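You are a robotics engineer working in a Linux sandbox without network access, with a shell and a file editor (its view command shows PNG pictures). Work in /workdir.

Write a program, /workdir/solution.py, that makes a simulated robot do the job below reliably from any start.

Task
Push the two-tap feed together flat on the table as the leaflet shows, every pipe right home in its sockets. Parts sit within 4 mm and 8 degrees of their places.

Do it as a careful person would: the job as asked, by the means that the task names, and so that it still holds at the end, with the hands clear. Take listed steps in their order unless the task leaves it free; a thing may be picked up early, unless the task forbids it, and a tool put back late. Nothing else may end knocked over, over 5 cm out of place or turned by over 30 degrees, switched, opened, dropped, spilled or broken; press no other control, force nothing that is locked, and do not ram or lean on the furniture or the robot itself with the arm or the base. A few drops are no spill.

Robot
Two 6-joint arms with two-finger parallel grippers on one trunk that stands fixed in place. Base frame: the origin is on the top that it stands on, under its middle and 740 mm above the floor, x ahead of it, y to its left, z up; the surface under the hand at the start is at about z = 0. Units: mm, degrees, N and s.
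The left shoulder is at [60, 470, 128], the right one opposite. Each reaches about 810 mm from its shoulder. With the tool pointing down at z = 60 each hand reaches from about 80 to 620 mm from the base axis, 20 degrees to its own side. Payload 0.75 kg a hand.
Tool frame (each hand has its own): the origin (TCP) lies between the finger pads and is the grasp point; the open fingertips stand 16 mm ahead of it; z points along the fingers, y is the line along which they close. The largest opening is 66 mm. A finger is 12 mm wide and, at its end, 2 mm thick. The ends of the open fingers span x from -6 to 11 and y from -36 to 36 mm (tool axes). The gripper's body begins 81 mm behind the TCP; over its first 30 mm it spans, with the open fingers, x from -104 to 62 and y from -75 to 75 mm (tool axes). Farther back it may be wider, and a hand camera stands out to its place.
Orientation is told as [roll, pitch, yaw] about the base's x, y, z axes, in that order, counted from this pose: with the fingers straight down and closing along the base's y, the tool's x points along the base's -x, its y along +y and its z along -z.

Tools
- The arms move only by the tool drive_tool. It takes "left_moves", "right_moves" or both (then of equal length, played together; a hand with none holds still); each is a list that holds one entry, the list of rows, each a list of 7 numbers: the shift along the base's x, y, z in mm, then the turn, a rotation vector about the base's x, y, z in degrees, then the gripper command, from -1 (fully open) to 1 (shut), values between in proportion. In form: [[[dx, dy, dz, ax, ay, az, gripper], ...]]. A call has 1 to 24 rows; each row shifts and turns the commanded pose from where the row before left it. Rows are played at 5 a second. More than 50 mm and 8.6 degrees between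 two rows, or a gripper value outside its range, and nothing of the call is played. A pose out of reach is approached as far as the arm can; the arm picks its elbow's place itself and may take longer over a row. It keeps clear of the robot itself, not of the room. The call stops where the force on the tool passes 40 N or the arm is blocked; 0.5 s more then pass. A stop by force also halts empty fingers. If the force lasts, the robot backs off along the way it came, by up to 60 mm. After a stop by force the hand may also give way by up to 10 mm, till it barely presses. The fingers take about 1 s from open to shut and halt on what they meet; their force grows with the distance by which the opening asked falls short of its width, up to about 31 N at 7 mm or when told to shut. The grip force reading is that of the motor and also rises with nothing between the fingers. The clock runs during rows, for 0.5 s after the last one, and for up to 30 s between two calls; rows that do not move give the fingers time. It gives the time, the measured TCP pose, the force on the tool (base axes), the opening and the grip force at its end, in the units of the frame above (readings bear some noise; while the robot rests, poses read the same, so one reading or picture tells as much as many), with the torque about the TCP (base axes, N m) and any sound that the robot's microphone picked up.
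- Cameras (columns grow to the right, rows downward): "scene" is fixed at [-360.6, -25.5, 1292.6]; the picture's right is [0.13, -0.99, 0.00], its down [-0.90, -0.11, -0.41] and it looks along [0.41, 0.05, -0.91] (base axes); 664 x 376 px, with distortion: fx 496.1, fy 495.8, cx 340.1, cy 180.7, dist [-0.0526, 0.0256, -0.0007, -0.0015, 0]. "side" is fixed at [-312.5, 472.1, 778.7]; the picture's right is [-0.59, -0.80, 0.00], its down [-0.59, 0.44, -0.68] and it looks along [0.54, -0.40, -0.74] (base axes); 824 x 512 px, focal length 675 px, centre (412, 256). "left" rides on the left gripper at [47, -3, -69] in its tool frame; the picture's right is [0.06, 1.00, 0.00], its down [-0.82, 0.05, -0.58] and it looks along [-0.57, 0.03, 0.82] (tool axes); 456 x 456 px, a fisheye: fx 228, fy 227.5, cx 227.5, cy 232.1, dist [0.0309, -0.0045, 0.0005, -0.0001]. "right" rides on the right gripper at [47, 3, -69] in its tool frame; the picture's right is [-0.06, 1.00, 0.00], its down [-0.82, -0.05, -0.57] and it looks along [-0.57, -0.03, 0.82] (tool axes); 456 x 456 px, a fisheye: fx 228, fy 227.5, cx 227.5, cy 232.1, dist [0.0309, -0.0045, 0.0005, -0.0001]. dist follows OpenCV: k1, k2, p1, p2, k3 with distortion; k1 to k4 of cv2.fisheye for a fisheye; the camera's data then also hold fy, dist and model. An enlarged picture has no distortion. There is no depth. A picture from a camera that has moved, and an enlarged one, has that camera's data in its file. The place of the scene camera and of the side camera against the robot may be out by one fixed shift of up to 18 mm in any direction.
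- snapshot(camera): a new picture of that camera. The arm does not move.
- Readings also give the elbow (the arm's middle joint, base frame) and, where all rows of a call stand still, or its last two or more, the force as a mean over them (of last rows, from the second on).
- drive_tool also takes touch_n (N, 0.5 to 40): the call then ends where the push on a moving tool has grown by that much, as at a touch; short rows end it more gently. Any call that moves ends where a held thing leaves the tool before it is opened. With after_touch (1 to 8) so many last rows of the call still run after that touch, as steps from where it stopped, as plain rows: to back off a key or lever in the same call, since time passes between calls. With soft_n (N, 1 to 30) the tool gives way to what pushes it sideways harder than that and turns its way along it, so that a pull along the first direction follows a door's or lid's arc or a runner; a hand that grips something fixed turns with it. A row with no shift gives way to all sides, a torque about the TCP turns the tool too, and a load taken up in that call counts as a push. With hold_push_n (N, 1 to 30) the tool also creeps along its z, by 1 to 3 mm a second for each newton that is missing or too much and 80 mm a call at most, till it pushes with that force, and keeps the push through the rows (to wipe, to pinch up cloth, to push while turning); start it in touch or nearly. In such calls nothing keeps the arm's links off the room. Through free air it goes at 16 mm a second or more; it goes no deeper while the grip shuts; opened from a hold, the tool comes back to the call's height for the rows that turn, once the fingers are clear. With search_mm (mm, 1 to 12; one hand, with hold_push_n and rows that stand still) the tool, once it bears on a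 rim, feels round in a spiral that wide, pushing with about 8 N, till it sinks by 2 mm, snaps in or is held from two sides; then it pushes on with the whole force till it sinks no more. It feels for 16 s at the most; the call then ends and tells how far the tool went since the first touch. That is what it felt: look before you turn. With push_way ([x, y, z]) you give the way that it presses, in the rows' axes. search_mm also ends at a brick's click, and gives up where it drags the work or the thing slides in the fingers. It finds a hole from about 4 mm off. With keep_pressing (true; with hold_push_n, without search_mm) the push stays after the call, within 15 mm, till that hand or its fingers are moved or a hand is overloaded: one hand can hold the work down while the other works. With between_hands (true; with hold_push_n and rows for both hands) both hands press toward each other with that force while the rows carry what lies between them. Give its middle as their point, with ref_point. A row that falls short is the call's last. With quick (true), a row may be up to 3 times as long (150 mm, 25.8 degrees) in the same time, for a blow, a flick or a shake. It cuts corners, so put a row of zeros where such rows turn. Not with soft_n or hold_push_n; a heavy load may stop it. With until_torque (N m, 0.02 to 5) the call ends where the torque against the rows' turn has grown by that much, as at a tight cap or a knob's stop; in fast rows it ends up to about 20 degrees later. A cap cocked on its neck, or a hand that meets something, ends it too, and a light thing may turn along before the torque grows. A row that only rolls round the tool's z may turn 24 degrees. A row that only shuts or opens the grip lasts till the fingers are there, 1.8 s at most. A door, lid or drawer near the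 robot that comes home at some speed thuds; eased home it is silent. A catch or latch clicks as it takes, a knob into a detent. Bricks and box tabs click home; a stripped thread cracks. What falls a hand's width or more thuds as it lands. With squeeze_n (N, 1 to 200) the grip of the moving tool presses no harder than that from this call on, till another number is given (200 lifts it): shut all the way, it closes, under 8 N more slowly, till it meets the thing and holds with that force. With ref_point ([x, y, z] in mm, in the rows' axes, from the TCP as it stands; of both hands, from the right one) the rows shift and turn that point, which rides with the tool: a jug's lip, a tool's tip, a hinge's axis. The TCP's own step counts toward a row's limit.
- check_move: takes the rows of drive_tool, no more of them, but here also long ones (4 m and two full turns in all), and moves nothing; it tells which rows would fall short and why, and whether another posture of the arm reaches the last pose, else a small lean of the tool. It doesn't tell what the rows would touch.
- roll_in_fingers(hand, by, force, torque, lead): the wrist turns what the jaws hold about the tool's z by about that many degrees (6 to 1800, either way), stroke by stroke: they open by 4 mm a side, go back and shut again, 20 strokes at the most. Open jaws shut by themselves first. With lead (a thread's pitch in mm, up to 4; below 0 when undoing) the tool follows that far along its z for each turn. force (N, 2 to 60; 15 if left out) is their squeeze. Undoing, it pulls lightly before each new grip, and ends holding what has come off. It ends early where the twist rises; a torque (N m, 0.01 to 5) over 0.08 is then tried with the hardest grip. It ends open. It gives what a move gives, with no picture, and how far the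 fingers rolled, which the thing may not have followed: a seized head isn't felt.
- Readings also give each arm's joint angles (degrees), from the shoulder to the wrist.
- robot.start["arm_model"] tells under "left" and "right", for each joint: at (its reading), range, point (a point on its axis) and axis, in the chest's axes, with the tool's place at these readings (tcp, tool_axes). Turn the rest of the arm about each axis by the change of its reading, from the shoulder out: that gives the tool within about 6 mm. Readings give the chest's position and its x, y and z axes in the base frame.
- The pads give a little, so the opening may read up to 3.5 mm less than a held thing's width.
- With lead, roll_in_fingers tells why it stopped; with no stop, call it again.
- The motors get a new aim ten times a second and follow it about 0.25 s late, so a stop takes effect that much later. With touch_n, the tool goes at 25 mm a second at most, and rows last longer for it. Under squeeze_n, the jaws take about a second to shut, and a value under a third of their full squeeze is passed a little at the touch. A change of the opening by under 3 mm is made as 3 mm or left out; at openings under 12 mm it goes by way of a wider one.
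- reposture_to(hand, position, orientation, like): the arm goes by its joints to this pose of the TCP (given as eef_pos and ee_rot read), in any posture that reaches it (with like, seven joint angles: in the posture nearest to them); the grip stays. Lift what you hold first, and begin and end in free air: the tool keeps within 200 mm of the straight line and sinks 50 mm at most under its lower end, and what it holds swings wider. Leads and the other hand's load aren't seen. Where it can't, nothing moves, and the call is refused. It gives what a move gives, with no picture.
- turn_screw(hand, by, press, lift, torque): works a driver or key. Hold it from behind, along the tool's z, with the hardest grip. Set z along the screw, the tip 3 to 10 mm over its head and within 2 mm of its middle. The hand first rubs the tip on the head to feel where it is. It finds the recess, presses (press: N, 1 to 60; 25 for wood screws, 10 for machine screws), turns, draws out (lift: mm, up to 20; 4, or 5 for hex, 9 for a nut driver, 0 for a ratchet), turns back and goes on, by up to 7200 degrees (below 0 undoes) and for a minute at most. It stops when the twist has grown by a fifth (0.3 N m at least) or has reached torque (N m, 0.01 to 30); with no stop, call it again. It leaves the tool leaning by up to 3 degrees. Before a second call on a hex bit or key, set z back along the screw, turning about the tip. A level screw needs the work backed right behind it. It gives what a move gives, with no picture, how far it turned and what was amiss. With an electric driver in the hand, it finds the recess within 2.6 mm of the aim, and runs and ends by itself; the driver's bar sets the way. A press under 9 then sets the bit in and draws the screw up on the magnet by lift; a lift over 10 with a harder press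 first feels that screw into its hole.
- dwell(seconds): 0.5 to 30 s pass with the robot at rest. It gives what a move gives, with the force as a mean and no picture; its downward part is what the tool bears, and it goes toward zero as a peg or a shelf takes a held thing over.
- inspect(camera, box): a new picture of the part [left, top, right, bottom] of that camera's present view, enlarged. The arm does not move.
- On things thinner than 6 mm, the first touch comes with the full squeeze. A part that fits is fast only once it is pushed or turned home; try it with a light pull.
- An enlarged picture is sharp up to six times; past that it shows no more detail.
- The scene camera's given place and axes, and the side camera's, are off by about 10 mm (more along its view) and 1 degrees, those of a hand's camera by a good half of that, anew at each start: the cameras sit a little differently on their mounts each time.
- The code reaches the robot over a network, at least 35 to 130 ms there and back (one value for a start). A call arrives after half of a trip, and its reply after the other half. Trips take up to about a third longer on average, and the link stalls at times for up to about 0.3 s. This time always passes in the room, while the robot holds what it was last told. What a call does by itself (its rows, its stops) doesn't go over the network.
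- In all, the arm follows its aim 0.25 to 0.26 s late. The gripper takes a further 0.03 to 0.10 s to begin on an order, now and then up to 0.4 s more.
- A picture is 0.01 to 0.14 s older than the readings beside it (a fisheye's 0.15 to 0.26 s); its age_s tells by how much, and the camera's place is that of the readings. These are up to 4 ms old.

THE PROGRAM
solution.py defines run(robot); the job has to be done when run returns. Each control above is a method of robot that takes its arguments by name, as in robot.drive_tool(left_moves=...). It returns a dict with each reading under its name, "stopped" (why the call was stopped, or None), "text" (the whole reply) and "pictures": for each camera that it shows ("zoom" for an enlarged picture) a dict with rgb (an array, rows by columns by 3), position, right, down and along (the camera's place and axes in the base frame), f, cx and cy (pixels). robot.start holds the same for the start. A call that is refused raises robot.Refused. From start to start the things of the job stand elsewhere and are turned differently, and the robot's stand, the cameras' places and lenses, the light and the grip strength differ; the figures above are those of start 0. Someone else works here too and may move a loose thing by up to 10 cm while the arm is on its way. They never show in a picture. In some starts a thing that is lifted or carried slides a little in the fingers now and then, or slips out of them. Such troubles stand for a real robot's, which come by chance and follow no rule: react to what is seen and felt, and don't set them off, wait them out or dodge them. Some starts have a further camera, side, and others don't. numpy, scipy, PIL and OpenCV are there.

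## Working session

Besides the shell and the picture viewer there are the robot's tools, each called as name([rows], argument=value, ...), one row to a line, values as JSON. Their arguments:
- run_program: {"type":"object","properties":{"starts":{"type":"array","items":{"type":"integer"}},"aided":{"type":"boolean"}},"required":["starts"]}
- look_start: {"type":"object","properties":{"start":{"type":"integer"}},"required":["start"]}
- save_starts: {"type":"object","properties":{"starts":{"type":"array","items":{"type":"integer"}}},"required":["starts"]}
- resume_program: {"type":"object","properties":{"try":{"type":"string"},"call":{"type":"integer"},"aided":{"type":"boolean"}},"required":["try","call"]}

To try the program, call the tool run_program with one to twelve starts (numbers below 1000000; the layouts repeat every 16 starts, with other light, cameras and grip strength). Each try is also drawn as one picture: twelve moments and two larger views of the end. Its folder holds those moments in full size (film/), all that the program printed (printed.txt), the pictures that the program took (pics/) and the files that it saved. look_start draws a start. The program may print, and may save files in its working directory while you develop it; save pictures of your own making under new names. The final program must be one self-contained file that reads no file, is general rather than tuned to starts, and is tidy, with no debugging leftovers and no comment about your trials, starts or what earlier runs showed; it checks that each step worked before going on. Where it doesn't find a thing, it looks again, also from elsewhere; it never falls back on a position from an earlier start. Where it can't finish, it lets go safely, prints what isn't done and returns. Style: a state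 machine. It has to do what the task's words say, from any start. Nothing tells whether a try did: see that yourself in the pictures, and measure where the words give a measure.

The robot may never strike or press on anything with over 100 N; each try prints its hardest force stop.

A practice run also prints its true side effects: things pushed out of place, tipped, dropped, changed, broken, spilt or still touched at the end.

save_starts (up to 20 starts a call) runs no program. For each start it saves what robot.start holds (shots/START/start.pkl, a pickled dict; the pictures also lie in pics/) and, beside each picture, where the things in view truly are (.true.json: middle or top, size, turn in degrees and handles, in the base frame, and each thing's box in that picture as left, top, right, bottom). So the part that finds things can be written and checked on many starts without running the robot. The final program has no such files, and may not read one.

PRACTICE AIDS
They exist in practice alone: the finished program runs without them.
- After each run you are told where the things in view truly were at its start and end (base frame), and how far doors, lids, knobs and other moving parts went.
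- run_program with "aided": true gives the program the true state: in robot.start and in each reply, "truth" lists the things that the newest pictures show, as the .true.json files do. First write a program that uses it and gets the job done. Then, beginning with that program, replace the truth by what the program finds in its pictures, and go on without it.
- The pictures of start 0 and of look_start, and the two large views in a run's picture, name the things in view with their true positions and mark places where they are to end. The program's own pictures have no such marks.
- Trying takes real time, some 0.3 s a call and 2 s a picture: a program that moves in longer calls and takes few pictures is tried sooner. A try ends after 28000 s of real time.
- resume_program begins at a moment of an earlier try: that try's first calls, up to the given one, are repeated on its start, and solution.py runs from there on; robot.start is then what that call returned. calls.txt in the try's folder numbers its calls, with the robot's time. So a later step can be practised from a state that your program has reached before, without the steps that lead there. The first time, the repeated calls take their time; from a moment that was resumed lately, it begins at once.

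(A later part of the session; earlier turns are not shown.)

```bash
cd /workdir; cat parts/*.py > tmp/final.py; python -m py_compile tmp/final.py && echo ok; cat parts/00_head.py parts/10_geometry.py parts/20_kinematics.py parts/30_shapes.py
```

```text
ok
"""Pushes the two-tap feed together flat on the table, in the order of the leaflet.

The hand cameras keep a map of the ten parts, and of how far the hands truly are from where they are read.
The tee is laid between the arms. For each further part one hand steadies the feed while the other lines the
part up under both cameras and pushes it home; loose parts are moved out of the way, or handed across by way
of the table, as needed. At the end the whole feed is measured, and what is off its place is nudged.
The state machine is the class Job.
"""
import copy
import itertools

import cv2
import numpy as np
from scipy.ndimage import gaussian_filter1d

# ---------------------------------------------------------------- geometry (mm, degrees)

EX, EY, EZ = np.eye(3)
NO_BALLS = np.zeros((0, 4))


def rot(vector):
    return cv2.Rodrigues(np.radians(np.asarray(vector, float)))[0]


def rotvec(R):
    return np.degrees(cv2.Rodrigues(np.ascontiguousarray(R))[0].ravel())


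def frame(position=(0, 0, 0), R=np.eye(3)):
    T = np.eye(4)
    T[:3, :3], T[:3, 3] = R, position
    return T


def flat(x, y, z, yaw):
    return frame((x, y, z), rot(yaw * EZ))


def inverse(T):
    return frame(-T[:3, :3].T @ T[:3, 3], T[:3, :3].T)


def apply(T, points):
    return np.asarray(points, float) @ T[:3, :3].T + T[:3, 3]


def shifted(T, by):
    return frame(T[:3, 3] + by, T[:3, :3])


def stepped(T, step):
    """T after a shift and a turn about its own origin, both along the base's axes."""
    return frame(T[:3, 3] + step[:3], rot(step[3:]) @ T[:3, :3])


def difference(A, B):
    """The step that takes frame B to frame A."""
    return np.r_[A[:3, 3] - B[:3, 3], rotvec(A[:3, :3] @ B[:3, :3].T)]


def length(v):
    return np.sqrt(np.sum(np.square(v), axis=-1))


def unit(v):
    return v / np.maximum(length(v), 1e-9)[..., None]


def heading(v):
    return float(np.degrees(np.arctan2(v[1], v[0])))


def toward(angle):
    return rot(angle * EZ)[:, 0]


def gaps(balls, others):
    """Surface distances between two sets of balls, each row x, y, z, radius."""
    return length(balls[:, None, :3] - others[:, :3]) - balls[:, 3:] - others[:, 3]


def placed(T, balls):
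    return np.c_[apply(T, balls[:, :3]), balls[:, 3]]


# ---------------------------------------------------------------- kinematics and the robot's bulk

UPPER_ARM, FOREARM, HAND = np.array([59.55, 0, 300]), 300.0, 200.0
FLANGE_TO_TOOL = np.array([[0, 0, 1.0], [0, 1, 0], [-1, 0, 0]])
JOINT_RANGE = np.array([[-170, 170], [-95, 56], [12, 165], [-120, 120], [9, 120], [-169, 169]])
FULL_OPENING, PAD_X = 66.0, 3.5
FINGER_BALLS = np.array([[PAD_X, *ball] for ball in
                         [(1, 11, 5), (2, 3, 7), (3, -8, 10), (5, -22, 14), (8, -40, 19), (14, -60, 24)]])
PALM_BALLS = np.array([[x, y, -93, 17] for x in (-9, 9) for y in (-62, -40, -14, 14, 40, 62)]
                      + [[53, 0, -76, 13], [36, 0, -92, 13], [-45, 0, -115, 20], [-82, 0, -104, 30],
                         [0, 0, -130, 34], [0, 0, -165, 34], [0, 0, -200, 40]], float)


def shoulder(side):
    return np.array([60, 470 * side, 128.0])


def tool_axes(facing, lean):
    """The camera's side of the hand looks toward `facing`; the fingers point that way by `lean`."""
    return rot(facing * EZ) @ rot(-lean * EY) @ np.diag([1.0, -1, -1])


def forward(side, q):
    """The tool's frame and the elbow at the joint angles q."""
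    waist = rot(-side * q[0] * EZ)
    elbow = shoulder(side) + waist @ rot(q[1] * EY) @ UPPER_ARM
    forearm = waist @ rot((q[1] + q[2] - 90) * EY)
    flange = forearm @ rot(-side * q[3] * EX) @ rot(q[4] * EY) @ rot(-side * q[5] * EX)
    return frame(elbow + FOREARM * forearm[:, 0] + HAND * flange[:, 0], flange @ FLANGE_TO_TOOL), elbow


def joints_for(side, T):
    """Joint angles that put the tool at T, or as near to it as the arm stretches."""
    wrist = T[:3, 3] - HAND * T[:3, 2] - shoulder(side)
    out, span, upper = length(wrist[:2]), length(wrist), length(UPPER_ARM)
    cosine = np.clip((upper ** 2 + span ** 2 - FOREARM ** 2) / (2 * upper * span), -1, 1)
    rise = np.arctan2(wrist[2], out) + np.arccos(cosine)
    second = 90 - np.degrees(rise + np.arctan2(UPPER_ARM[0], UPPER_ARM[2]))
    pitch = -heading((out - upper * np.cos(rise), wrist[2] - upper * np.sin(rise)))
    M = (rot(heading(wrist) * EZ) @ rot(pitch * EY)).T @ T[:3, :3] @ FLANGE_TO_TOOL.T
    return np.array([-side * heading(wrist), second, pitch - second + 90,
                     -side * heading((-M[2, 0], M[1, 0])),
                     np.degrees(np.arccos(np.clip(M[0, 0], -1, 1))),
                     -side * heading((M[0, 2], M[0, 1]))])


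def arm_balls(T, elbow, opening):
    """Balls that cover fingers, hand and forearm, in that order."""
    finger = FINGER_BALLS + [0, opening / 2, 0, 0]
    hand = placed(T, np.vstack([finger, finger * [1, -1, 1, 1], PALM_BALLS]))
    forearm = np.linspace(hand[-1, :3], elbow, 7)[1:]
    return np.vstack([hand, np.c_[forearm, np.full(6, 45.0)]])


# ---------------------------------------------------------------- the parts and the leaflet's plan

PIPE_RADIUS, FITTING_RADIUS, BORE_RADIUS = 13.0, 16.0, 13.3
TABLE, GREY, BRASS, PAPER, HIDDEN = range(5)


class Shape:
    """A kind of part, made of level tubes. A port is the frame of an open end, x pointing out."""

    def __init__(self, name, radius):
        self.name, self.radius, self.is_pipe = name, radius, radius == PIPE_RADIUS
        self.ports, self.depths, self.tubes = [], [], np.zeros((0, 8))
        self.sides, self.rims = np.zeros((0, 8)), np.zeros((0, 14))
        self.balls = NO_BALLS

    @property
    def reach(self):
        """The distance from the origin to the first port."""
        return length(self.ports[0][:3, 3])

    def tube(self, start, end, colour=GREY, thinner=0.0, overlap=0.0):
        span, radius = length(end - start), self.radius - thinner
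        axis, count = (end - start) / span, max(1, round(span / 2.5))
        along = np.linspace(start, end, 2 * count + 1)[1::2]
        self.tubes = np.vstack([self.tubes, [*(start - overlap * axis), *(end + overlap * axis), radius, colour]])
        self.sides = np.vstack([self.sides, np.c_[along, np.tile([*axis, radius, colour], (count, 1))]])
        inside = np.linspace(start, end, 2 + int(span / 10))
        self.balls = np.vstack([self.balls, np.c_[inside, np.full(len(inside), radius)]])
        return self

    def rim(self, port, back, radius, slopes, colour=GREY, crease=False):
        """A round edge between two faces whose normals lean outward by `slopes`."""
        turn = np.radians(np.arange(5, 360, 10))[:, None]
        axis, out = port[:3, 0], np.cos(turn) * port[:3, 1] + np.sin(turn) * EZ
        normals = [np.cos(slope) * out + np.sin(slope) * axis for slope in np.radians(slopes)]
        rows = np.c_[port[:3, 3] - back * axis + radius * out, np.cross(axis, out), np.hstack(normals),
                     np.tile([colour, crease], (len(out), 1))]
        self.rims = np.vstack([self.rims, rows])
        return self

    def end(self, port, chamfer, colour=GREY, thinner=0.0):
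        self.rim(port, chamfer, self.radius - thinner, (0, 45), colour)
        return self.rim(port, 0, self.radius - thinner - chamfer, (45, 90), colour)

    def opening(self, distance, angle, depth=0.0):
        port = flat(*distance * toward(angle), angle)
        self.ports.append(port)
        self.depths.append(depth)
        if self.is_pipe:
            return self.end(port, 1.2)
        return self.end(port, 0.6).rim(port, 0, BORE_RADIUS, (90, 90), crease=True)

    def outline(self, eye):
        """Points, tangents, outward normals, colours and crease flags of the edges seen from `eye`."""
        axis, radius = self.sides[:, 3:6], self.sides[:, 6:7]
        sight = eye - self.sides[:, :3]
        sight -= axis * np.sum(sight * axis, 1, keepdims=True)
        cosine = np.minimum(radius / np.maximum(length(sight), 1e-6)[:, None], 1)
        across = np.sqrt(1 - cosine ** 2) * np.cross(axis, unit(sight))
        normals = np.vstack([cosine * unit(sight) + across, cosine * unit(sight) - across])
        sides = np.vstack([self.sides, self.sides])
        sight = unit(eye - self.rims[:, :3])
        first, second = np.sum(sight * self.rims[:, 6:9], 1), np.sum(sight * self.rims[:, 9:12], 1)
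        rims = self.rims[np.where(self.rims[:, 13] > 0, first > 0.2, first * second < 0)]
        outward = unit(np.cross(rims[:, 3:6], eye - rims[:, :3]))
        outward *= np.sign(np.sum(outward * (rims[:, 6:9] + rims[:, 9:12]), 1, keepdims=True))
        return (np.vstack([sides[:, :3] + sides[:, 6:7] * normals, rims[:, :3]]),
                np.vstack([sides[:, 3:6], rims[:, 3:6]]), np.vstack([normals, outward]),
                np.r_[sides[:, 7], rims[:, 12]], np.r_[np.zeros(len(sides)), rims[:, 13]] > 0)

    def hits(self, T, eye, rays, swell=0.0):
        """How far each ray from `eye` runs before it meets each tube of this shape placed at T."""
        start, end = self.tubes[:, :3], self.tubes[:, 3:6]
        axis, offset, rays = unit(end - start), apply(inverse(T), eye) - start, rays @ T[:3, :3]
        along, slope = np.sum(offset * axis, 1), rays @ axis.T + 1e-12
        a, b = np.maximum(1 - slope ** 2, 1e-9), rays @ offset.T - slope * along
        square = b * b - a * (length(offset) ** 2 - along ** 2 - (self.tubes[:, 6] + swell) ** 2)
        root = np.sqrt(np.maximum(square, 0))
        caps = (-swell - along) / slope, (length(end - start) + swell - along) / slope
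        enter = np.maximum((-b - root) / a, np.minimum(*caps))
        leave = np.minimum((-b + root) / a, np.maximum(*caps))
        return np.where((square > 0) & (enter < leave) & (leave > 0), enter, np.inf)

    def hit(self, T, eye, rays, swell=0.0):
        return self.hits(T, eye, rays, swell).min(1)


def pipe_shape(name, span):
    body = (span / 2 - 1.2) * EX
    return Shape(name, PIPE_RADIUS).tube(-body, body).opening(span / 2, 0).opening(span / 2, 180)


def elbow_shape(bend=16.5):
    shape = Shape("elbow", FITTING_RADIUS).tube(bend * EX, 46.4 * EX).tube(bend * EY, 46.4 * EY)
    arc = [bend * (EX + EY + toward(angle)) for angle in np.linspace(180, 270, 9)]
    for start, end in zip(arc, arc[1:]):
        shape.tube(start, end, overlap=1.6)
    return shape.opening(47, 0, 29).opening(47, 90, 29)


LONG_PIPE, SHORT_PIPE, ELBOW = pipe_shape("long pipe", 100), pipe_shape("short pipe", 70), elbow_shape()
TEE = (Shape("tee", FITTING_RADIUS).tube(-45.4 * EX, 45.4 * EX).tube(0 * EY, 46.4 * EY)
       .opening(46, 0, 28).opening(46, 180, 28).opening(47, 90, 27.7))
SOCKET = (Shape("socket", FITTING_RADIUS).tube(-23.4 * EX, 9 * EX).tube(9 * EX, 23 * EX, BRASS, 0.3)
          .opening(24, 180, 22.8).end(frame(24 * EX), 1.0, BRASS, 0.3)
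          .rim(frame(9 * EX), 0, FITTING_RADIUS, (0, 0), crease=True))
KIT = {TEE: 1, LONG_PIPE: 2, ELBOW: 2, SHORT_PIPE: 3, SOCKET: 2}
```

```bash
cd /workdir; cat parts/40_pictures.py parts/50_arm.py
```

```text
# ---------------------------------------------------------------- pictures

FINGER_CORNER = np.array([8.0, FULL_OPENING / 2 + 0.5, 16.0])
FINGER_FACES = np.array([[0, -1, -0.02, -0.3], [0, 1, 0.3, 7], [1, 0, 0.27, 12.4], [-1, 0, 0.22, 4],
                         [0, 0, 1, 16], [0, 0, -1, 85]])
MAST_BALLS = np.array([[0, 0, 4, 56], [0, 0, 30, 52], [0, 0, 70, 40]]
                      + [[0, 0, z, 30] for z in range(100, 600, 20)], float)
COLUMN_BALLS = np.array([[*shoulder(side)[:2], z, 68] for side in (1, -1) for z in (70, 125)])
PLINTH_BALLS = np.array([[*(shoulder(side)[:2] + (x, y)), z, radius] for side in (1, -1) for x, y, z, radius in
                         [(0, 0, 40, 107), *itertools.product((-95, -162), (-35, 35), [50], [42])]])
PATCH, WIDE_PATCH = (np.dstack(np.meshgrid(*[np.arange(-size, size + 1, 2.5)] * 2, [0.0])) for size in (70, 180))


def camera_frame(shot):
    axes = np.column_stack([shot["right"], shot["down"], shot["along"]])
    return frame(shot["position"], rot(rotvec(axes)))


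def meets_balls(eye, rays, balls):
    offset = balls[:, :3] - eye
    along = rays @ offset.T
    return np.any((along > 0) & (length(offset) ** 2 - along ** 2 < balls[:, 3] ** 2), 1)


def meets_solid(eye, rays, faces):
    """Which rays meet a convex solid; each face is an outward normal and a distance."""
    slope = rays @ faces[:, :3].T + 1e-12
    reach = (faces[:, 3] - faces[:, :3] @ eye) / slope
    return np.where(slope < 0, reach, 0).max(1) < np.where(slope > 0, reach, np.inf).min(1)


def meets_fingers(eye, rays, T, opening):
    left, right = (meets_solid(apply(inverse(T), eye) * mirror - opening / 2 * EY, rays @ T[:3, :3] * mirror,
                               FINGER_FACES + [0, 0, 0, 1]) for mirror in ([1, 1, 1], [1, -1, 1]))
    return left | right


def summit(score, steps):
    """Where each row of `score` peaks, between the steps, and the nearest step's index."""
    index, row = np.clip(score.argmax(1), 1, len(steps) - 2), np.arange(len(score))
    a, b, c = score[row, index - 1], score[row, index], score[row, index + 1]
    between = np.clip(0.5 * (a - c) / np.minimum(a - 2 * b + c, -1e-9), -1, 1)
    return steps[index] + between * (steps[1] - steps[0]), index


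class Picture:
    """A hand camera's fisheye picture. The parts are bluer than the table, their brass is yellower."""

    def __init__(self, shot, arm):
        self.arm, self.joints = arm, arm.joints
        self.rgb = shot["rgb"].astype(np.float32)
        self.distortion = shot["dist"]
        self.focal, self.centre = np.array([shot["f"], shot["fy"]]), np.array([shot["cx"], shot["cy"]])
        smooth = cv2.GaussianBlur(self.rgb, (0, 0), 1.0)
        self.hue = np.log(smooth[..., :2].mean(2) + 6) - np.log(smooth[..., 2] + 6)
        self.light = smooth.mean(2)
        self.pixels = np.dstack(np.meshgrid(*map(np.arange, self.light.shape[::-1]))).astype(float)
        radius = length(self.pixels - self.centre)
        lit = cv2.erode((self.light > 20).astype(np.uint8), np.ones((3, 3))) > 0
        self.inside = (radius < np.percentile(radius[lit], 99.8) - 5).astype(np.uint8)
        self.labels = None
        self.update_pose()

    def update_pose(self):
        self.T = self.arm.tool_at(self.joints) @ self.arm.mount
        self.eye = self.T[:3, 3]

    def stretch(self, angle):
        return np.polyval([*self.distortion[::-1], 1], angle ** 2)

    def project(self, points):
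        local = (points - self.eye) @ self.T[:3, :3]
        angle = np.minimum(np.arctan2(length(local[..., :2]), local[..., 2]), 1.6)[..., None]
        return unit(local[..., :2]) * angle * self.stretch(angle) * self.focal + self.centre

    def rays(self, pixels):
        plane = (np.asarray(pixels, float) - self.centre) / self.focal
        angle = seen = length(plane)[..., None]
        for _ in range(4):
            angle = seen / self.stretch(angle)
        return np.concatenate([unit(plane) * np.sin(angle), np.cos(angle)], -1) @ self.T[:3, :3].T

    def on_plane(self, pixels, z):
        rays = self.rays(pixels)
        return self.eye + rays * (self.eye[2] - z) / np.maximum(-rays[..., 2:], 0.05)

    @staticmethod
    def sample(image, pixels, mode=cv2.INTER_LINEAR, outside=0):
        if not pixels.size:
            return np.zeros(pixels.shape[:-1], image.dtype)
        grid = np.clip(pixels, -1e4, 1e4).astype(np.float32).reshape(len(pixels), -1, 2)
        values = cv2.remap(image, grid, None, mode, borderMode=cv2.BORDER_CONSTANT, borderValue=outside)
        return values.reshape(pixels.shape[:-1] + image.shape[2:])

    def label_at(self, pixels):
        return self.sample(self.labels, pixels, cv2.INTER_NEAREST, HIDDEN)

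    def classify(self, hidden):
        """Labels each pixel; `hidden` tells which rays end on something known that is not a part."""
        rays = self.rays(self.pixels[1::3, 1::3])
        masked = hidden(self.eye, rays.reshape(-1, 3)).reshape(rays.shape[:2]) | (rays[..., 2] > -0.3)
        masked = cv2.resize(masked.astype(np.uint8), self.light.shape[::-1], interpolation=cv2.INTER_NEAREST)
        shown = (masked == 0) & (self.inside > 0)
        bright = shown & (self.light > 0.6 * np.percentile(self.light[self.inside > 0], 80))
        bright = bright if bright.any() else self.inside > 0
        blue = np.percentile(self.hue[bright], 60) - self.hue
        peak = np.minimum(cv2.dilate(blue, np.ones((7, 7))), 0.4)
        base = np.clip(cv2.erode(blue, np.ones((9, 9))), 0, 0.1)
        self.shade = self.light / np.median(self.light[bright])
        self.labels = np.select([~shown, (peak > 0.16) & (blue > 0.38 * peak + 0.62 * base),
                                 (blue < -0.25) & (self.shade > 0.3), self.shade < 0.35, blue > 0.09],
                                [HIDDEN, GREY, BRASS, HIDDEN, PAPER], TABLE).astype(np.uint8)

    def edges(self, shape, T, others=(), hidden=None):
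        """The visible edge points of a shape at T, with their places and directions in the picture."""
        points, tangents, normals, colours, creases = shape.outline(apply(inverse(T), self.eye))
        points, tangents, normals = apply(T, points), tangents @ T[:3, :3].T, normals @ T[:3, :3].T
        pixels, rays = self.project(points), unit(points + 0.9 * normals - self.eye)
        met = np.min([other.hit(at, self.eye, rays) for other, at in [(shape, T), *others]], 0)
        keep = met > length(points - self.eye) + np.where(creases, -5, 1.5)
        keep &= self.sample(self.inside, pixels, cv2.INTER_NEAREST) > 0
        if hidden:
            keep &= ~hidden(self.eye, rays)
        along = unit(self.project(points + 0.1 * tangents) - pixels)
        across = along[:, ::-1] * [-1, 1]
        scale = 10 * np.sum(across * (self.project(points + 0.1 * normals) - pixels), 1)
        fields = dict(point=points, normal=normals, colour=colours, free=np.isinf(met) & ~creases, pixel=pixels,
                      along=along, across=across * np.sign(scale)[:, None], scale=np.abs(scale) + 1e-3)
        return {name: values[keep] for name, values in fields.items()}

    def offsets(self, edges, reach, sharp):
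        """How far outside the predicted edges the real ones lie (mm), and how clear each is (0 to 1)."""
        spread = np.maximum(reach * edges["scale"], 2.0)[:, None]
        span = min(1.5 * spread.max(), 70) + 5
        steps, row = np.arange(-span, span + 0.1, 0.5 if sharp else 1.0), np.arange(len(spread))
        lines = edges["pixel"][:, None] + steps[:, None] * edges["across"][:, None]
        strips = lines[:, :, None] + np.array([-1.5, 0, 1.5])[:, None] * edges["along"][:, None, None]
        inside = gaussian_filter1d(self.sample(self.inside, lines, cv2.INTER_NEAREST) * 1.0, 3, axis=1) > 0.97
        window = np.exp(-0.5 * (steps / spread) ** 2) * (np.abs(steps) < 1.5 * spread) * inside
        if sharp:
            colour = self.sample(self.rgb, strips, cv2.INTER_CUBIC).mean(2)
            slope = 2 * length(gaussian_filter1d(colour, 1.6, axis=1, order=1)
                               - gaussian_filter1d(colour, 5, axis=1, order=1))
            _, index = summit(slope * window, steps)
            between, _ = summit(np.take_along_axis(slope, index[:, None] + [-1, 0, 1], 1), np.array([-0.5, 0, 0.5]))
            clear = np.clip((slope[row, index] - 2) / 6, 0, 1) * inside[row, index]
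            return (steps[index] + between) / edges["scale"], clear
        slope = gaussian_filter1d(self.sample(self.hue, strips).mean(2), 1.5, axis=1, order=1)
        slope *= np.where(edges["colour"] == BRASS, -1, 1)[:, None]
        slope *= np.clip(self.sample(self.light, lines) / 25 - 1, 0, 1)
        found, index = summit(slope * window, steps)
        clear = np.clip((slope[row, index] - 0.008) / 0.02, 0, 1) * edges["free"] * inside[row, index]
        return found / edges["scale"] + 0.4, clear

    def probes(self, edges, by):
        """Pixels `by` mm outside the free edges (inside, if negative)."""
        return (edges["pixel"] + by * edges["scale"][:, None] * edges["across"])[edges["free"]]

    def support(self, edges):
        """How many edge points can be judged, and the shares with the part inside and none outside."""
        inner, outer = (self.label_at(self.probes(edges, by)) for by in (-4, 4))
        shown = inner != HIDDEN
        if shown.sum() < 20:
            return 0, 1.0, 1.0
        return shown.sum(), np.isin(inner[shown], (GREY, BRASS)).mean(), (outer != GREY).mean()

    def likeness(self, shape, poses, others):
        """For poses along a straight part's axis: on how many spots of that line the labels are as they should be."""
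        spots = apply(poses[len(poses) // 2], [(x, y, 0) for x in range(-90, 91) for y in (-9, -5, 0, 5, 9)])
        pixels, rays = self.project(spots), unit(spots - self.eye)
        labels, glare = self.label_at(pixels), self.sample(self.shade.astype(np.float32), pixels) > 0.95
        rest = np.full(len(rays), np.inf)
        for other, T in others:
            rest = np.minimum(rest, other.hit(T, self.eye, rays))
        usable = (labels != HIDDEN) & (labels != PAPER) & ~(glare & (labels == GREY))
        scores = []
        for T in poses:
            hits = shape.hits(T, self.eye, rays)
            expected = np.where(hits.min(1) < rest, shape.tubes[hits.argmin(1), 7], labels)
            expected[np.isinf(hits.min(1)) & np.isinf(rest)] = TABLE
            scores.append(np.sum((expected == labels) & usable) / 5)
        return np.array(scores)

    def match(self, blob):
        """The overlap, shape and pose of the part whose silhouette is most like a blob of pixels."""
        cells = (self.on_plane(self.pixels[blob], 15).mean(0) + PATCH).reshape(-1, 3)
        rays, pixels = unit(cells - self.eye), self.project(cells)
        filled = self.sample(blob.astype(np.uint8), pixels, cv2.INTER_NEAREST) > 0
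        brass = filled & (self.label_at(pixels) == BRASS)
        if filled.sum() < 100:
            return 0, None, None
        centre = cells[filled].mean(0)

        def attempt(shape, yaw):
            T = flat(*centre[:2], shape.radius, yaw)
            T = shifted(T, -T[:3, :3] @ shape.balls[:, :3].mean(0))
            T = shifted(T, centre - cells[np.isfinite(shape.hit(T, self.eye, rays))].mean(0))
            covered = np.isfinite(shape.hit(T, self.eye, rays, swell=0.5))
            return (covered & filled).sum() / (covered | filled).sum(), shape, T

        def best(shape, yaws):
            return max((attempt(shape, yaw) for yaw in yaws), key=lambda entry: entry[0])

        if brass.sum() > 0.1 * filled.sum():
            rough = [attempt(SOCKET, heading(cells[brass].mean(0) - centre))]
        else:
            along = heading(np.linalg.svd(cells[filled] - centre, full_matrices=False)[2][0])
            rough = [attempt(LONG_PIPE, along), attempt(SHORT_PIPE, along),
                     best(TEE, along + np.arange(0, 360, 30)), best(ELBOW, along + np.arange(15, 360, 30))]
        _, shape, T = max(rough, key=lambda entry: entry[0])
        return best(shape, heading(T[:3, 0]) + np.arange(-18, 19, 3))

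    def misses(self, pixels, known):
        """Which pixels lie beside all the `known` shapes and poses."""
        rays, beside = self.rays(pixels), np.ones(pixels.shape[:-1], bool)
        for shape, T in known:
            near = beside & meets_balls(self.eye, rays, np.array([[*T[:3, 3], 65]]))
            beside[near] = np.isinf(shape.hit(T, self.eye, rays[near], swell=2))
        return beside

    def seek(self, shape, known):
        """How well, and at what pose, a shape fits best near the camera, though it may touch things or stand."""
        cells = np.r_[self.eye[:2], shape.radius] + WIDE_PATCH
        pixels = self.project(cells.reshape(-1, 3))
        labels = np.where(self.misses(pixels, known), self.label_at(pixels), TABLE).reshape(cells.shape[:2])

        def attempt(T):
            rays = unit(np.r_[T[:2, 3], shape.radius] + PATCH - self.eye).reshape(-1, 3)
            hits = shape.hits(T, self.eye, rays).reshape(*PATCH.shape[:2], -1)
            covered = np.isfinite(hits.min(2)).astype(np.uint8)
            ring = cv2.dilate(covered, np.ones((7, 7))) > cv2.dilate(covered, np.ones((3, 3)))
            expected = np.where(covered, shape.tubes[hits.argmin(2), 7], TABLE)
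            weights = 0.7 * covered / covered.sum() + 0.3 * ring / ring.sum()
            kernels = {label: weights * (expected == label) for label in (TABLE, GREY, BRASS)}
            kernels[HIDDEN] = 0.85 * weights * covered * abs(T[2, 0])  # an upright bore is dark
            score = sum(cv2.filter2D(1.0 * (labels == label), -1, kernel, borderType=cv2.BORDER_CONSTANT)
                        for label, kernel in kernels.items())
            return score.max(), frame((*cells.reshape(-1, 3)[score.argmax(), :2], T[2, 3]), T[:3, :3])

        poses = [flat(*self.eye[:2], shape.radius, yaw) for yaw in range(0, 360, 10)]
        if shape in (SOCKET, SHORT_PIPE):
            poses += [frame((*self.eye[:2], shape.reach), rot(tilt * EY)) for tilt in (90, -90)]
        return max((attempt(attempt(T)[1]) for T in poses), key=lambda entry: entry[0])

    def strangers(self, known):
        """Overlaps, shapes and poses of whole parts in view that the `known` ones don't account for."""
        rest = np.isin(self.labels, (GREY, BRASS))
        rest[rest] = self.misses(self.pixels[rest], known)
        for operation, size in ((cv2.MORPH_CLOSE, 5), (cv2.MORPH_OPEN, 3)):
            rest = cv2.morphologyEx(rest.astype(np.uint8), operation, np.ones((size, size)))
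        count, blobs, sizes, spots = cv2.connectedComponentsWithStats(rest)
        found = []
        for index in range(1, count):
            distance = length(self.on_plane(spots[index], 15) - self.eye)
            area = sizes[index, 4] * (distance / self.focal[0]) ** 2
            if distance > 1.9 * self.eye[2] or not 600 < area < 9000:
                continue
            blob = (blobs == index).astype(np.uint8)
            ring = cv2.dilate(blob, np.ones((13, 13))) > cv2.dilate(blob, np.ones((7, 7)))
            glare = np.median(self.light[blob > 0]) > 1.05 * np.median(self.light[ring])
            if (self.labels[ring] == TABLE).mean() > 0.4 and (self.labels[ring] == HIDDEN).mean() < 0.06 and not glare:
                found.append(self.match(blob > 0))
        return sorted((match for match in found if match[0] > 0.8), key=lambda match: -match[0])


def find_mount(arm, pictures):
    """The camera's true place on the hand, from the corners of the open fingertips, or None."""
    light = np.max([picture.rgb.mean(2) / np.percentile(picture.rgb.mean(2), 80) for picture in pictures], 0)
    picture, tool, rays = pictures[-1], arm.tool_at(pictures[-1].joints), []
    for side in (-1, 1):
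        expected = picture.project(apply(tool, FINGER_CORNER * [1, side, 1]))
        pixels = expected + np.dstack(np.meshgrid(*[np.arange(-45, 45, 0.25)] * 2))
        patch = picture.sample(light.astype(np.float32), pixels, cv2.INTER_CUBIC)
        dark = pixels[patch < (np.percentile(patch, 5) + np.percentile(patch, 70)) / 2]
        rays.append(picture.rays(dark[np.argmin(dark @ [0.5 * side, 1])]) @ tool[:3, :3])
    normal = unit(np.cross(*rays))
    turn = rot(np.degrees(np.cross(unit(EY - normal[1] * normal), EY)))
    rays = np.array(rays) @ turn.T
    ranges = np.linalg.lstsq(np.c_[-rays[0], rays[1]], 2 * FINGER_CORNER[1] * EY, rcond=None)[0]
    mount = frame(FINGER_CORNER * [1, 0, 1] - ranges @ rays / 2, turn @ arm.mount[:3, :3])
    change = difference(mount, arm.given_mount)
    return mount if length(change[:3]) < 22 and length(change[3:]) < 2.5 else None


class Leaflet:
    """The standing leaflet: a tent whose frame lies in the middle of its front foot, x pointing back."""

    WIDTH, DEPTH, HEIGHT, LEAN = 420.0, 195.0, 268.0, np.radians(20)

    def __init__(self, T):
        self.T = T
        cosine, sine = np.cos(self.LEAN), np.sin(self.LEAN)
        self.faces = np.array([[-cosine, 0, sine, 0], [cosine, 0, sine, cosine * self.DEPTH], [0, 0, 1, self.HEIGHT],
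                               [0, 1, 0, self.WIDTH / 2], [0, -1, 0, self.WIDTH / 2]])

    def gap(self, balls):
        beyond = apply(inverse(self.T), balls[:, :3]) @ self.faces[:, :3].T - self.faces[:, 3]
        pair = np.c_[beyond[:, :3].max(1), beyond[:, 3:].max(1)]
        return (length(np.maximum(pair, 0)) + np.minimum(pair.max(1), 0) - balls[:, 3]).min()

    def meets(self, eye, rays):
        return meets_solid(apply(inverse(self.T), eye), rays @ self.T[:3, :3], np.vstack([self.faces, [0, 0, -1, 0]]))

    @classmethod
    def find(cls, pictures, cell=4.0):
        """Looks for a straight foot with printed paper behind it and bare table in front and beside it."""
        grid = np.dstack(np.meshgrid(np.arange(-500, 700, cell), np.arange(-600, 600, cell), [0.0]))
        votes = np.zeros(grid.shape[:2], np.float32)
        for picture in pictures:
            picture.update_pose()
            shade = picture.shade * picture.rgb.mean(2) / np.maximum(picture.light, 1)
            blank = cv2.morphologyEx(shade, cv2.MORPH_CLOSE, np.ones((7, 7)))
            table = picture.labels == TABLE
            ink = (shade < 0.6 * blank) & (blank > 0.7) & (cv2.blur(table * 1.0, (9, 9)) < 0.1) & (picture.inside > 0)
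            printed = (cv2.blur(ink * 1.0, (45, 45)) > 0.012) & np.isin(picture.labels, (PAPER, GREY))
            votes += picture.sample((1.0 * printed - table).astype(np.float32), picture.project(grid))
        votes = np.clip(votes, -1, 1)
        offsets = cell * np.dstack(np.meshgrid(*[np.arange(-64, 65)] * 2, [0.0]))

        def best(yaw):
            back, aside = np.moveaxis(np.abs(offsets @ rot(yaw * EZ) - 30 * EX)[..., :2], 2, 0)
            inner = np.clip((30 - back) / cell + 0.5, 0, 1) * np.clip((cls.WIDTH / 2 - aside) / cell + 0.5, 0, 1)
            outer = (offsets @ toward(yaw) > -25) & (offsets @ toward(yaw) < 60) & (aside < cls.WIDTH / 2 + 25)
            kernel = (2 * inner - outer).astype(np.float32)
            score = cv2.filter2D(votes, -1, kernel, borderType=cv2.BORDER_CONSTANT) / np.abs(kernel).sum()
            score[(grid - 150 * EX) @ toward(yaw) < 0] = -1
            return score.max(), yaw, grid.reshape(-1, 3)[score.argmax()]

        yaw = max(map(best, range(0, 360, 6)), key=lambda entry: entry[0])[1]
        score, yaw, foot = max(map(best, range(yaw - 5, yaw + 6)), key=lambda entry: entry[0])
        return cls(flat(*foot, yaw)) if score > 0.5 else None


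# ---------------------------------------------------------------- an arm

DEAD_BAND = np.array([0.15, 0.6, 0.34, 0.15, 0.12, 0.15])
BAND_GAIN = np.array([0.08, 0.2, 0.1, 0, 0, 0])


class Arm:
    """One arm. Its true pose is the read one, corrected by `errors`: six joint offsets, a shift and a tilt."""

    def __init__(self, name, index, start):
        self.name, self.side, self.slots = name, 1 - 2 * index, slice(12 * index, 12 * index + 12)
        self.errors, self.held, self.grip = np.zeros(12), None, -1.0
        self.read(start)
        self.given_mount = inverse(forward(self.side, self.joints)[0]) @ camera_frame(start["pictures"][name])
        self.mount, self.calibrated, self.last_seen = self.given_mount, False, self.tool
        self.command, self.sag, self.band = self.joints, np.zeros(6), DEAD_BAND
        self.way = self.turned = np.zeros(6)

    def read(self, reply):
        roll, pitch, yaw = reply[self.name + "_ee_rot"]
        axes = rot(yaw * EZ) @ rot(pitch * EY) @ rot(roll * EX) @ np.diag([-1.0, 1, -1])
        self.joints = joints_for(self.side, frame(reply[self.name + "_eef_pos"], axes))
        self.opening = reply[self.name + "_grip_width"]

    def read_picture(self, shot):
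        self.joints = joints_for(self.side, camera_frame(shot) @ inverse(self.given_mount))

    def tool_at(self, joints, errors=None):
        errors = self.errors if errors is None else errors
        T = forward(self.side, joints + errors[:6])[0]
        return frame(T[:3, 3] + errors[6:9], T[:3, :3] @ rot(errors[9:]))

    @property
    def tool(self):
        return self.tool_at(self.joints)

    def joints_to(self, T):
        """The readings at which the tool truly stands at T."""
        bare = frame(T[:3, 3] - self.errors[6:9], T[:3, :3] @ rot(-self.errors[9:]))
        return joints_for(self.side, bare) - self.errors[:6]

    def balls(self, joints=None, opening=None):
        joints = self.joints if joints is None else joints
        return arm_balls(self.tool_at(joints), forward(self.side, joints)[1], opening or self.opening)

    def open_to(self, opening):
        self.grip = 1 - 2 * opening / FULL_OPENING

    def still(self):
        return [0.0] * 6 + [self.grip]

    def rows_to(self, command):
        step = difference(*(forward(self.side, q)[0] for q in (command, self.command)))
        count, self.command = int(max(length(step[:3]) / 48, length(step[3:]) / 8.3)) + 1, command
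        return [(step / count).tolist() + [self.grip]] * count

    def rows(self, path, pace):
        """Rows that lead the readings along a path of joint angles, ahead of them by the joints' friction."""
        rows, here = [], self.joints
        for target in path:
            change = difference(*(forward(self.side, q)[0] for q in (target, here)))
            count = int(max(length(change[:3]) / pace, length(change[3:]) / 7, np.abs(target - here).max() / 7)) + 1
            way = np.sign(target - here) * (np.abs(target - here) > 0.05)
            self.turned = way * (way * self.way < 0) * (length(change) < 14)
            self.way = np.where(way, way, self.way)
            for here in np.linspace(here, np.where(way, target, here), count + 1)[1:]:
                rows += self.rows_to(here - self.sag + self.band * way)
            rows.append(self.still())
        return rows + [self.still()] * 2 + self.rows_to(here - self.sag)

    def learn_across(self, T, axis):
        """Takes the sag from how a push along `axis` toward T has strayed sideways."""
        level = shifted(T, axis * ((self.tool - T)[:3, 3] @ axis))
        self.sag = self.sag + self.joints - self.joints_to(level)

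    def learn(self):
        """Takes the sag from where a move has ended, and the friction from how a short move back has missed."""
        miss = self.joints - self.command - self.sag
        self.sag = self.sag + miss
        band = self.band - BAND_GAIN * self.turned * miss.clip(-0.4, 0.4)
        self.band = band.clip(0.4 * DEAD_BAND, 1.5 * DEAD_BAND)
```

```bash
cd /workdir; cat parts/60_map.py
```

```text
# ---------------------------------------------------------------- what is known of the table

SEARCH = ((8, False), (5, False), (2.5, False), (1.2, True), (0.7, True))
WIDE_SEARCH = ((18, False), (14, False), (10, False), *SEARCH)
SLIDE_SPREAD = (3, 0, 2, 0, 3, 0)
ARM_SPREAD = (1.2, 0.5, 0.5, 2.5, 2, 2.5, 5, 2.5, 1.5, 0.6, 0.6, 0.4)


def twist_about(point):
    """Turns a shift and a turn about `point` into the same motion about the base's origin."""
    return np.block([[np.eye(3), np.radians(np.cross(np.eye(3), point))], [np.zeros((3, 3)), np.eye(3)]])


def levers(points, directions):
    """How far points move along their directions for each unit of a motion about the base's origin."""
    return np.c_[directions, np.radians(np.cross(points, directions))]


class Part:
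    """One part. `local` is its pose on the table, or in the hand of the arm that holds it; None if unknown."""

    def __init__(self, shape, index):
        self.shape, self.slots = shape, slice(24 + 6 * index, 30 + 6 * index)
        self.local, self.arm, self.fitted = None, None, False
        self.seen, self.agreement, self.last_place = 0, 0.0, None

    @property
    def T(self):
        return self.arm.tool @ self.local if self.arm else self.local

    @property
    def balls(self):
        return placed(self.T, self.shape.balls)

    @property
    def loose(self):
        return self.local is not None and not self.arm and not self.fitted

    @property
    def standing(self):
        return self.loose and abs(self.T[2, 0]) > 0.7


class Joint:
    """A port of a part that goes into, or over, a port of a part that is already in the feed."""

    def __init__(self, part, port, parent, parent_port):
        self.part, self.port, self.parent, self.parent_port = part, port, parent, parent_port

    @property
    def home(self):
        return self.part.shape.depths[self.port] + self.parent.shape.depths[self.parent_port]

    def frames(self):
        return self.part.T @ self.part.shape.ports[self.port], self.parent.T @ self.parent.shape.ports[self.parent_port]

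    def state(self):
        """Depth, then the part's sideways offset and its turn against the parent's port (base axes)."""
        own, other = self.frames()
        axis, offset = (own if self.parent.shape.is_pipe else other)[:3, 0], own[:3, 3] - other[:3, 3]
        return (offset @ unit(own[:3, 0] - other[:3, 0]), offset - (offset @ axis) * axis,
                np.degrees(np.cross(own[:3, 0], other[:3, 0])))


class Map:
    """The parts' poses and the arms' errors, estimated together from the hand cameras' pictures."""

    def __init__(self, arms):
        self.arms, self.joints, self.leaflet = arms, [], None
        shapes = [shape for shape, count in KIT.items() for _ in range(count)]
        self.parts = [Part(shape, index) for index, shape in enumerate(shapes)]
        self.covariance = np.diag(np.square(ARM_SPREAD * 2 + (1.0,) * 6 * len(shapes)))
        self.jumps, self.stir = np.zeros(len(self.covariance)), 0.0

    @property
    def known(self):
        return [part for part in self.parts if part.local is not None]

    @property
    def lost(self):
        return [part for part in self.parts if part.local is None]

    def blur(self, item, spread):
        self.covariance[item.slots, item.slots] += np.diag(np.square(spread))

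    def reset(self, part, local, spread):
        part.local = local
        self.covariance[part.slots], self.covariance[:, part.slots] = 0, 0
        self.blur(part, spread)

    def lay(self, part, T, spread=15.0):
        """Notes that a part lies flat on the table at about T."""
        height = FITTING_RADIUS if part.fitted else part.shape.radius
        part.arm, part.last_place = None, T[:3, 3]
        self.stir += 1.5 * part.fitted
        self.reset(part, flat(*T[:2, 3], height, heading(T[:3, 0])), [spread, spread, 0.1, 0.1, 0.1, spread])

    def attach(self, part, arm):
        """Notes that the fingers have shut on a part, which centres it between them."""
        local = inverse(arm.tool) @ part.T
        legs = [local @ port for port in part.shape.ports]
        leg = min(legs, key=lambda port: abs(port[1, 3]) + 20 * abs(port[1, 0]) + 0.1 * length(port[:3, 3]))
        axis = leg[:3, 0]
        contact = leg[:3, 3] + axis * (([PAD_X, 0, 7] - leg[:3, 3]) @ axis)
        turn = rot(np.degrees(np.cross(axis, unit(axis * [1, 0, 1]))))
        local = frame(contact * [1, 0, 1], turn) @ frame(-contact) @ local
        part.arm, arm.held = arm, part
        self.stir += 1.0 * part.fitted
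        self.reset(part, local, [1.0, 1.0, 1.0, 1.0, 1.0, 1.0])

    def detach(self, arm):
        """Notes that the fingers no longer hold their part, and returns it."""
        part, arm.held = arm.held, None
        midway = (part.last_place + part.T[:3, 3]) / 2
        self.lay(part, part.T, 3.0)
        part.last_place = midway
        return part

    def join(self, joint):
        self.joints.append(joint)
        joint.part.fitted = joint.parent.fitted = True

    def lose(self, part):
        """Forgets where a part is, and that it was in the feed."""
        part.local, self.joints = None, [joint for joint in self.joints if joint.part is not part]
        for other in self.parts:
            other.fitted = any(other in (joint.part, joint.parent) for joint in self.joints)

    def bears(self, part):
        return any(joint.parent is part for joint in self.joints)

    def hidden(self, eye, rays):
        """Which rays meet the robot itself or the leaflet."""
        met = self.leaflet.meets(eye, rays) if self.leaflet else np.zeros(len(rays), bool)
        for arm in self.arms:
            met |= meets_fingers(eye, rays, arm.tool, arm.opening)
            if length(apply(arm.tool, arm.mount[:3, 3]) - eye) > 20:
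                met |= meets_balls(eye, rays, arm.balls()[2 * len(FINGER_BALLS) - 1:])
        return met | meets_balls(eye, rays, MAST_BALLS[:12]) | meets_balls(eye, rays, COLUMN_BALLS)

    @staticmethod
    def neighbours(part, poses):
        return [(other.shape, T) for other, T in poses.items()
                if other is not part and length(T[:3, 3] - poses[part][:3, 3]) < 150]

    def edges(self, picture, part, poses):
        return picture.edges(part.shape, poses[part], self.neighbours(part, poses), self.hidden)

    def in_view(self, picture, poses):
        margin = 60 * picture.focal[0] / picture.eye[2]
        return [part for part, T in poses.items() if length(T[:3, 3] - picture.eye) < 2.5 * picture.eye[2] + 60
                and np.all(np.abs(picture.project(T[:3, 3]) - np.array(picture.light.shape[::-1]) / 2)
                           < np.array(picture.light.shape[::-1]) / 2 + margin)]

    def align(self, pictures, start):
        """A first estimate of the arms' errors: those with which the pictures agree on where the parts lie."""
        for picture in pictures:
            picture.update_pose()
        sightings = [(picture, shape, picture.project(T[:3, 3]))
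                     for picture in pictures for _, shape, T in picture.strangers([])]
        pairs = [(i, j) for (i, first), (j, second) in itertools.combinations(enumerate(sightings), 2)
                 if first[0] is not second[0] and first[1] is second[1]]

        def misses(errors):
            for arm in self.arms:
                arm.errors = errors[arm.slots]
            for picture in pictures:
                picture.update_pose()
            spots = [picture.on_plane(pixel, shape.radius)[:2] for picture, shape, pixel in sightings]
            return np.reshape([spots[i] - spots[j] for i, j in pairs], (-1, 2))

        errors, prior = np.concatenate([arm.errors for arm in self.arms]), np.diag(1 / np.square(ARM_SPREAD * 2))
        for reach in np.geomspace(start, 6, 10):
            J = np.transpose([(misses(errors + step) - misses(errors)).ravel() / 0.1 for step in 0.1 * np.eye(24)])
            miss = misses(errors)
            weighted = J.T * np.repeat(1 / (1 + (length(miss) / reach) ** 2) ** 2, 2) / (3 + reach / 4) ** 2
            self.covariance[:24, :24] = np.linalg.inv(prior + weighted @ J)
            errors = errors - self.covariance[:24, :24] @ (weighted @ miss.ravel() + prior @ errors)
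        misses(errors)

    def observe(self, pictures, search):
        """Brings the map up to date with new pictures."""
        self.let_time_pass()
        newcomers = [part for picture in pictures for part in self.reconcile(picture)]
        self.adjust(pictures, search)
        if self.find_slides(pictures):
            self.adjust(pictures, search)
        for part in self.known:
            part.last_place = part.T[:3, 3]
        for picture in pictures:
            self.forget_absent(picture, newcomers)
        for joint in self.joints:
            if joint.state()[0] < 2 and not joint.part.arm and not self.bears(joint.part):
                self.lose(joint.part)

    def seek_lost(self, picture):
        """Finds lost parts that touch something else or stand on end, the bigger kinds first."""
        for part in self.lost:
            score, T = picture.seek(part.shape, [(other.shape, other.T) for other in self.known])
            if score > 0.76:
                self.reset(part, T, [5, 5, 0.1, 0.1, 0.1, 5])
                self.adjust([picture], SEARCH)
                if part.seen < 50 or part.agreement < 0.5:
                    self.lose(part)

    def forget_absent(self, picture, newcomers):
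        """Loses the parts that a near picture does not show where the map has them."""
        poses = {part: part.T for part in self.known}
        for part in self.in_view(picture, poses):
            if part.arm or self.bears(part) or length(part.T[:3, 3] - picture.eye) > 1.7 * picture.eye[2]:
                continue
            inside = picture.support(self.edges(picture, part, poses))[1]
            needed = 0.25 if part.fitted or part.standing else 0.55
            if inside < needed or part in newcomers and part.agreement < 0.4:
                self.lose(part)

    def find_slides(self, pictures):
        """Edges say little of how far a straight part has slid in the fingers or out of its joint; labels do."""
        poses, shifts, found = {part: part.T for part in self.known}, np.arange(-30, 31, 2), False
        for part, T in poses.items():
            if (part.shape.is_pipe or part.shape is SOCKET) and not part.loose and not self.bears(part):
                slid = [T @ frame(shift * EX) for shift in shifts]
                scores = np.zeros(len(shifts)) + sum(
                    picture.likeness(part.shape, slid, self.neighbours(part, poses)) for picture in pictures
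                    if length(T[:3, 3] - picture.eye) < 1.5 * picture.eye[2] + 20)
                scores -= 0.4 * np.abs(shifts)
                if scores.max() > scores[shifts == 0] + 2.5:
                    part.local, found = part.local @ frame(shifts[scores.argmax()] * EX), True
                    self.blur(part, [3, 3, 1, 1, 1, 1])
        return found

    def let_time_pass(self):
        stir, self.stir = self.stir, 0.4
        for arm in self.arms:
            moved = difference(arm.tool, arm.last_seen)
            if arm.held and arm.held.fitted:
                stir += length(arm.held.T[:3, 3] - arm.held.last_place)
            travel = min(length(moved[:3]) + 2 * length(moved[3:]), 100) + (15 if arm.held else 0)
            self.blur(arm, [0] * 6 + [0.1 + 0.008 * travel] * 3 + [0.02 + 0.002 * travel] * 3)
            arm.last_seen = arm.tool
        for part in self.known:
            self.blur(part, [0.2, 0.2, 0, 0, 0, 0.2] if part.loose else
                      [0.5, 0.1, 0.3, 0.1, 0.4, 0.1] if part.arm else [stir] * 3 + [0.3 + 0.3 * stir] * 3)

    def reconcile(self, picture):
        """Finds loose parts that are not where the map has them; returns those that it has entered anew."""
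        poses = {part: part.T for part in self.known}
        sure = [part for part in self.known if part.standing or not part.loose]
        for part in self.in_view(picture, poses):
            count, inside, outside = picture.support(self.edges(picture, part, poses))
            if part.loose and count and min(inside, outside) > 0.9:
                sure.append(part)
        newcomers = []
        for _, shape, T in picture.strangers([(part.shape, poses[part]) for part in sure]):
            rivals = [part for part in self.parts if part.shape is shape and part not in sure]
            distances = [45 if part.local is None else length(part.T[:3, 3] - T[:3, 3]) for part in rivals]
            if min(distances, default=np.inf) > 150:
                continue
            part = rivals[int(np.argmin(distances))]
            sure.append(part)
            for other in self.known:
                if other not in sure and gaps(other.balls, placed(T, shape.balls)).min() < -18:
                    self.lose(other)
            if part.local is not None:
                if shape.is_pipe and T[:3, 0] @ part.T[:3, 0] < 0:
                    T = T @ flat(0, 0, 0, 180)
                jump = difference(T, part.T)
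                J = levers(np.tile(T[:3, 3], (2, 1)), np.eye(3)[:2]) @ (self.motion(part) - self.motion(picture.arm))
                if abs(jump[5]) < 15 and length(jump[:3]) < 4 + 3 * np.sqrt(np.trace(J @ self.covariance @ J.T)):
                    part.local = T
                    self.jumps[part.slots] += jump
                    continue
            self.lay(part, T)
            newcomers.append(part)
        return newcomers

    def motion(self, item):
        """How an arm's hand or a part moves, about the base's origin, with each of the unknowns."""
        J = np.zeros((6, len(self.covariance)))
        if isinstance(item, Arm):
            tool = item.tool
            steps = [difference(item.tool_at(item.joints, item.errors + step), tool) for step in 0.1 * np.eye(12)]
            J[:, item.slots] = twist_about(tool[:3, 3]) @ np.transpose(steps) / 0.1
        elif item.arm:
            J += self.motion(item.arm)
            J[:, item.slots] = twist_about(item.T[:3, 3]) @ np.kron(np.eye(2), item.arm.tool[:3, :3])
        else:
            J[:, item.slots] = twist_about(item.T[:3, 3])
        return J

    def ties(self, motions):
        """Weighted equations for what is known without looking: joints are coaxial, the feed lies flat."""
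        equations = [np.zeros((0, len(self.covariance) + 1))]
        for joint in self.joints:
            depth, offset, turn = joint.state()
            own, other = joint.frames()
            port = own if joint.part.shape.is_pipe else other
            axes = own[:3, :3].T
            rows = np.vstack([levers(np.tile(port[:3, 3], (3, 1)), axes), np.c_[np.zeros((2, 3)), axes[1:]]])
            wanted = np.r_[joint.home - depth, -axes[1:] @ offset, -axes[1:] @ turn]
            equations.append(np.c_[rows @ (motions[joint.part] - motions[joint.parent]), wanted]
                             / np.array([[0.8 if depth > joint.home else 8], [0.5], [0.5], [1.2], [1.2]]))
        lifted = any(arm.held and arm.held.fitted for arm in self.arms)
        for part in self.known:
            if part.fitted and not lifted:
                ends = apply(part.T, [port[:3, 3] for port in part.shape.ports] + [np.zeros(3)])
                rows = levers(ends, np.tile(EZ, (len(ends), 1))) @ motions[part]
                equations.append(np.c_[rows, FITTING_RADIUS - ends[:, 2]] / (2.0 if part.shape.is_pipe else 0.4))
            if part.fitted and len(part.shape.ports) < 3 and part.shape is not ELBOW and not part.arm:
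                equations.append(np.r_[np.r_[np.zeros(3), part.T[:3, 0]] @ motions[part], 0][None])
        return np.vstack(equations)

    def adjust(self, pictures, search):
        """Moves parts and hands till the parts' outlines lie on the edges in the pictures."""
        size, prior = len(self.covariance), np.linalg.inv(self.covariance)
        away, self.jumps = self.jumps, np.zeros(size)
        for reach, sharp in [(0, False)] * bool(self.joints) + list(search):
            motions = {item: self.motion(item) for item in self.arms + self.known}
            poses, blocks = {part: part.T for part in self.known}, []
            for picture in pictures if reach else ():
                picture.update_pose()
                for part in self.in_view(picture, poses):
                    edges = self.edges(picture, part, poses)
                    if len(edges["point"]) >= 8:
                        J = levers(edges["point"], edges["normal"]) @ (motions[part] - motions[picture.arm])
                        blocks.append((part, J, edges["scale"], *picture.offsets(edges, reach, sharp)))
            ties = self.ties(motions)
            base, pull = prior + ties[:, :-1].T @ ties[:, :-1], ties[:, :-1].T @ ties[:, -1] - prior @ away
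            step, biases = np.zeros(size), [0.0] * len(blocks)
            for lenience in (4, 2, 1, 1):
                H, g, fits = base.copy(), pull.copy(), []
                for index, (part, J, scale, offsets, clear) in enumerate(blocks):
                    noise = np.hypot(0.5 / scale, 0.1) if sharp else np.hypot(1 / scale, 0.5)
                    allowed = np.maximum(0.7 * noise, reach * (0.15 if sharp else 0.3))
                    miss = (offsets - J @ step - biases[index]) / allowed
                    weights = clear / (1 + (miss / lenience) ** 2) ** 2 / (2 * noise) ** 2
                    shared = weights / (weights.sum() + (0.4 * noise.mean()) ** -2)
                    biases[index] = shared @ (offsets - J @ step)
                    weighted = (J - shared @ J).T * weights
                    H, g = H + weighted @ J, g + weighted @ offsets
                    fits.append((part, (np.abs(miss) < 2) & (clear > 0.15)))
                step = np.linalg.solve(H, g)
            away += step
            for arm in self.arms:
                arm.errors = arm.errors + step[arm.slots]
            for part in self.known:
                part.local = stepped(part.local, step[part.slots])
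        self.covariance = np.linalg.inv(H)
        for picture in pictures:
            picture.update_pose()
        for part in self.parts:
            good = np.concatenate([[]] + [good for other, good in fits if other is part])
            part.seen, part.agreement = good.sum(), good.sum() / max(len(good), 1)
```

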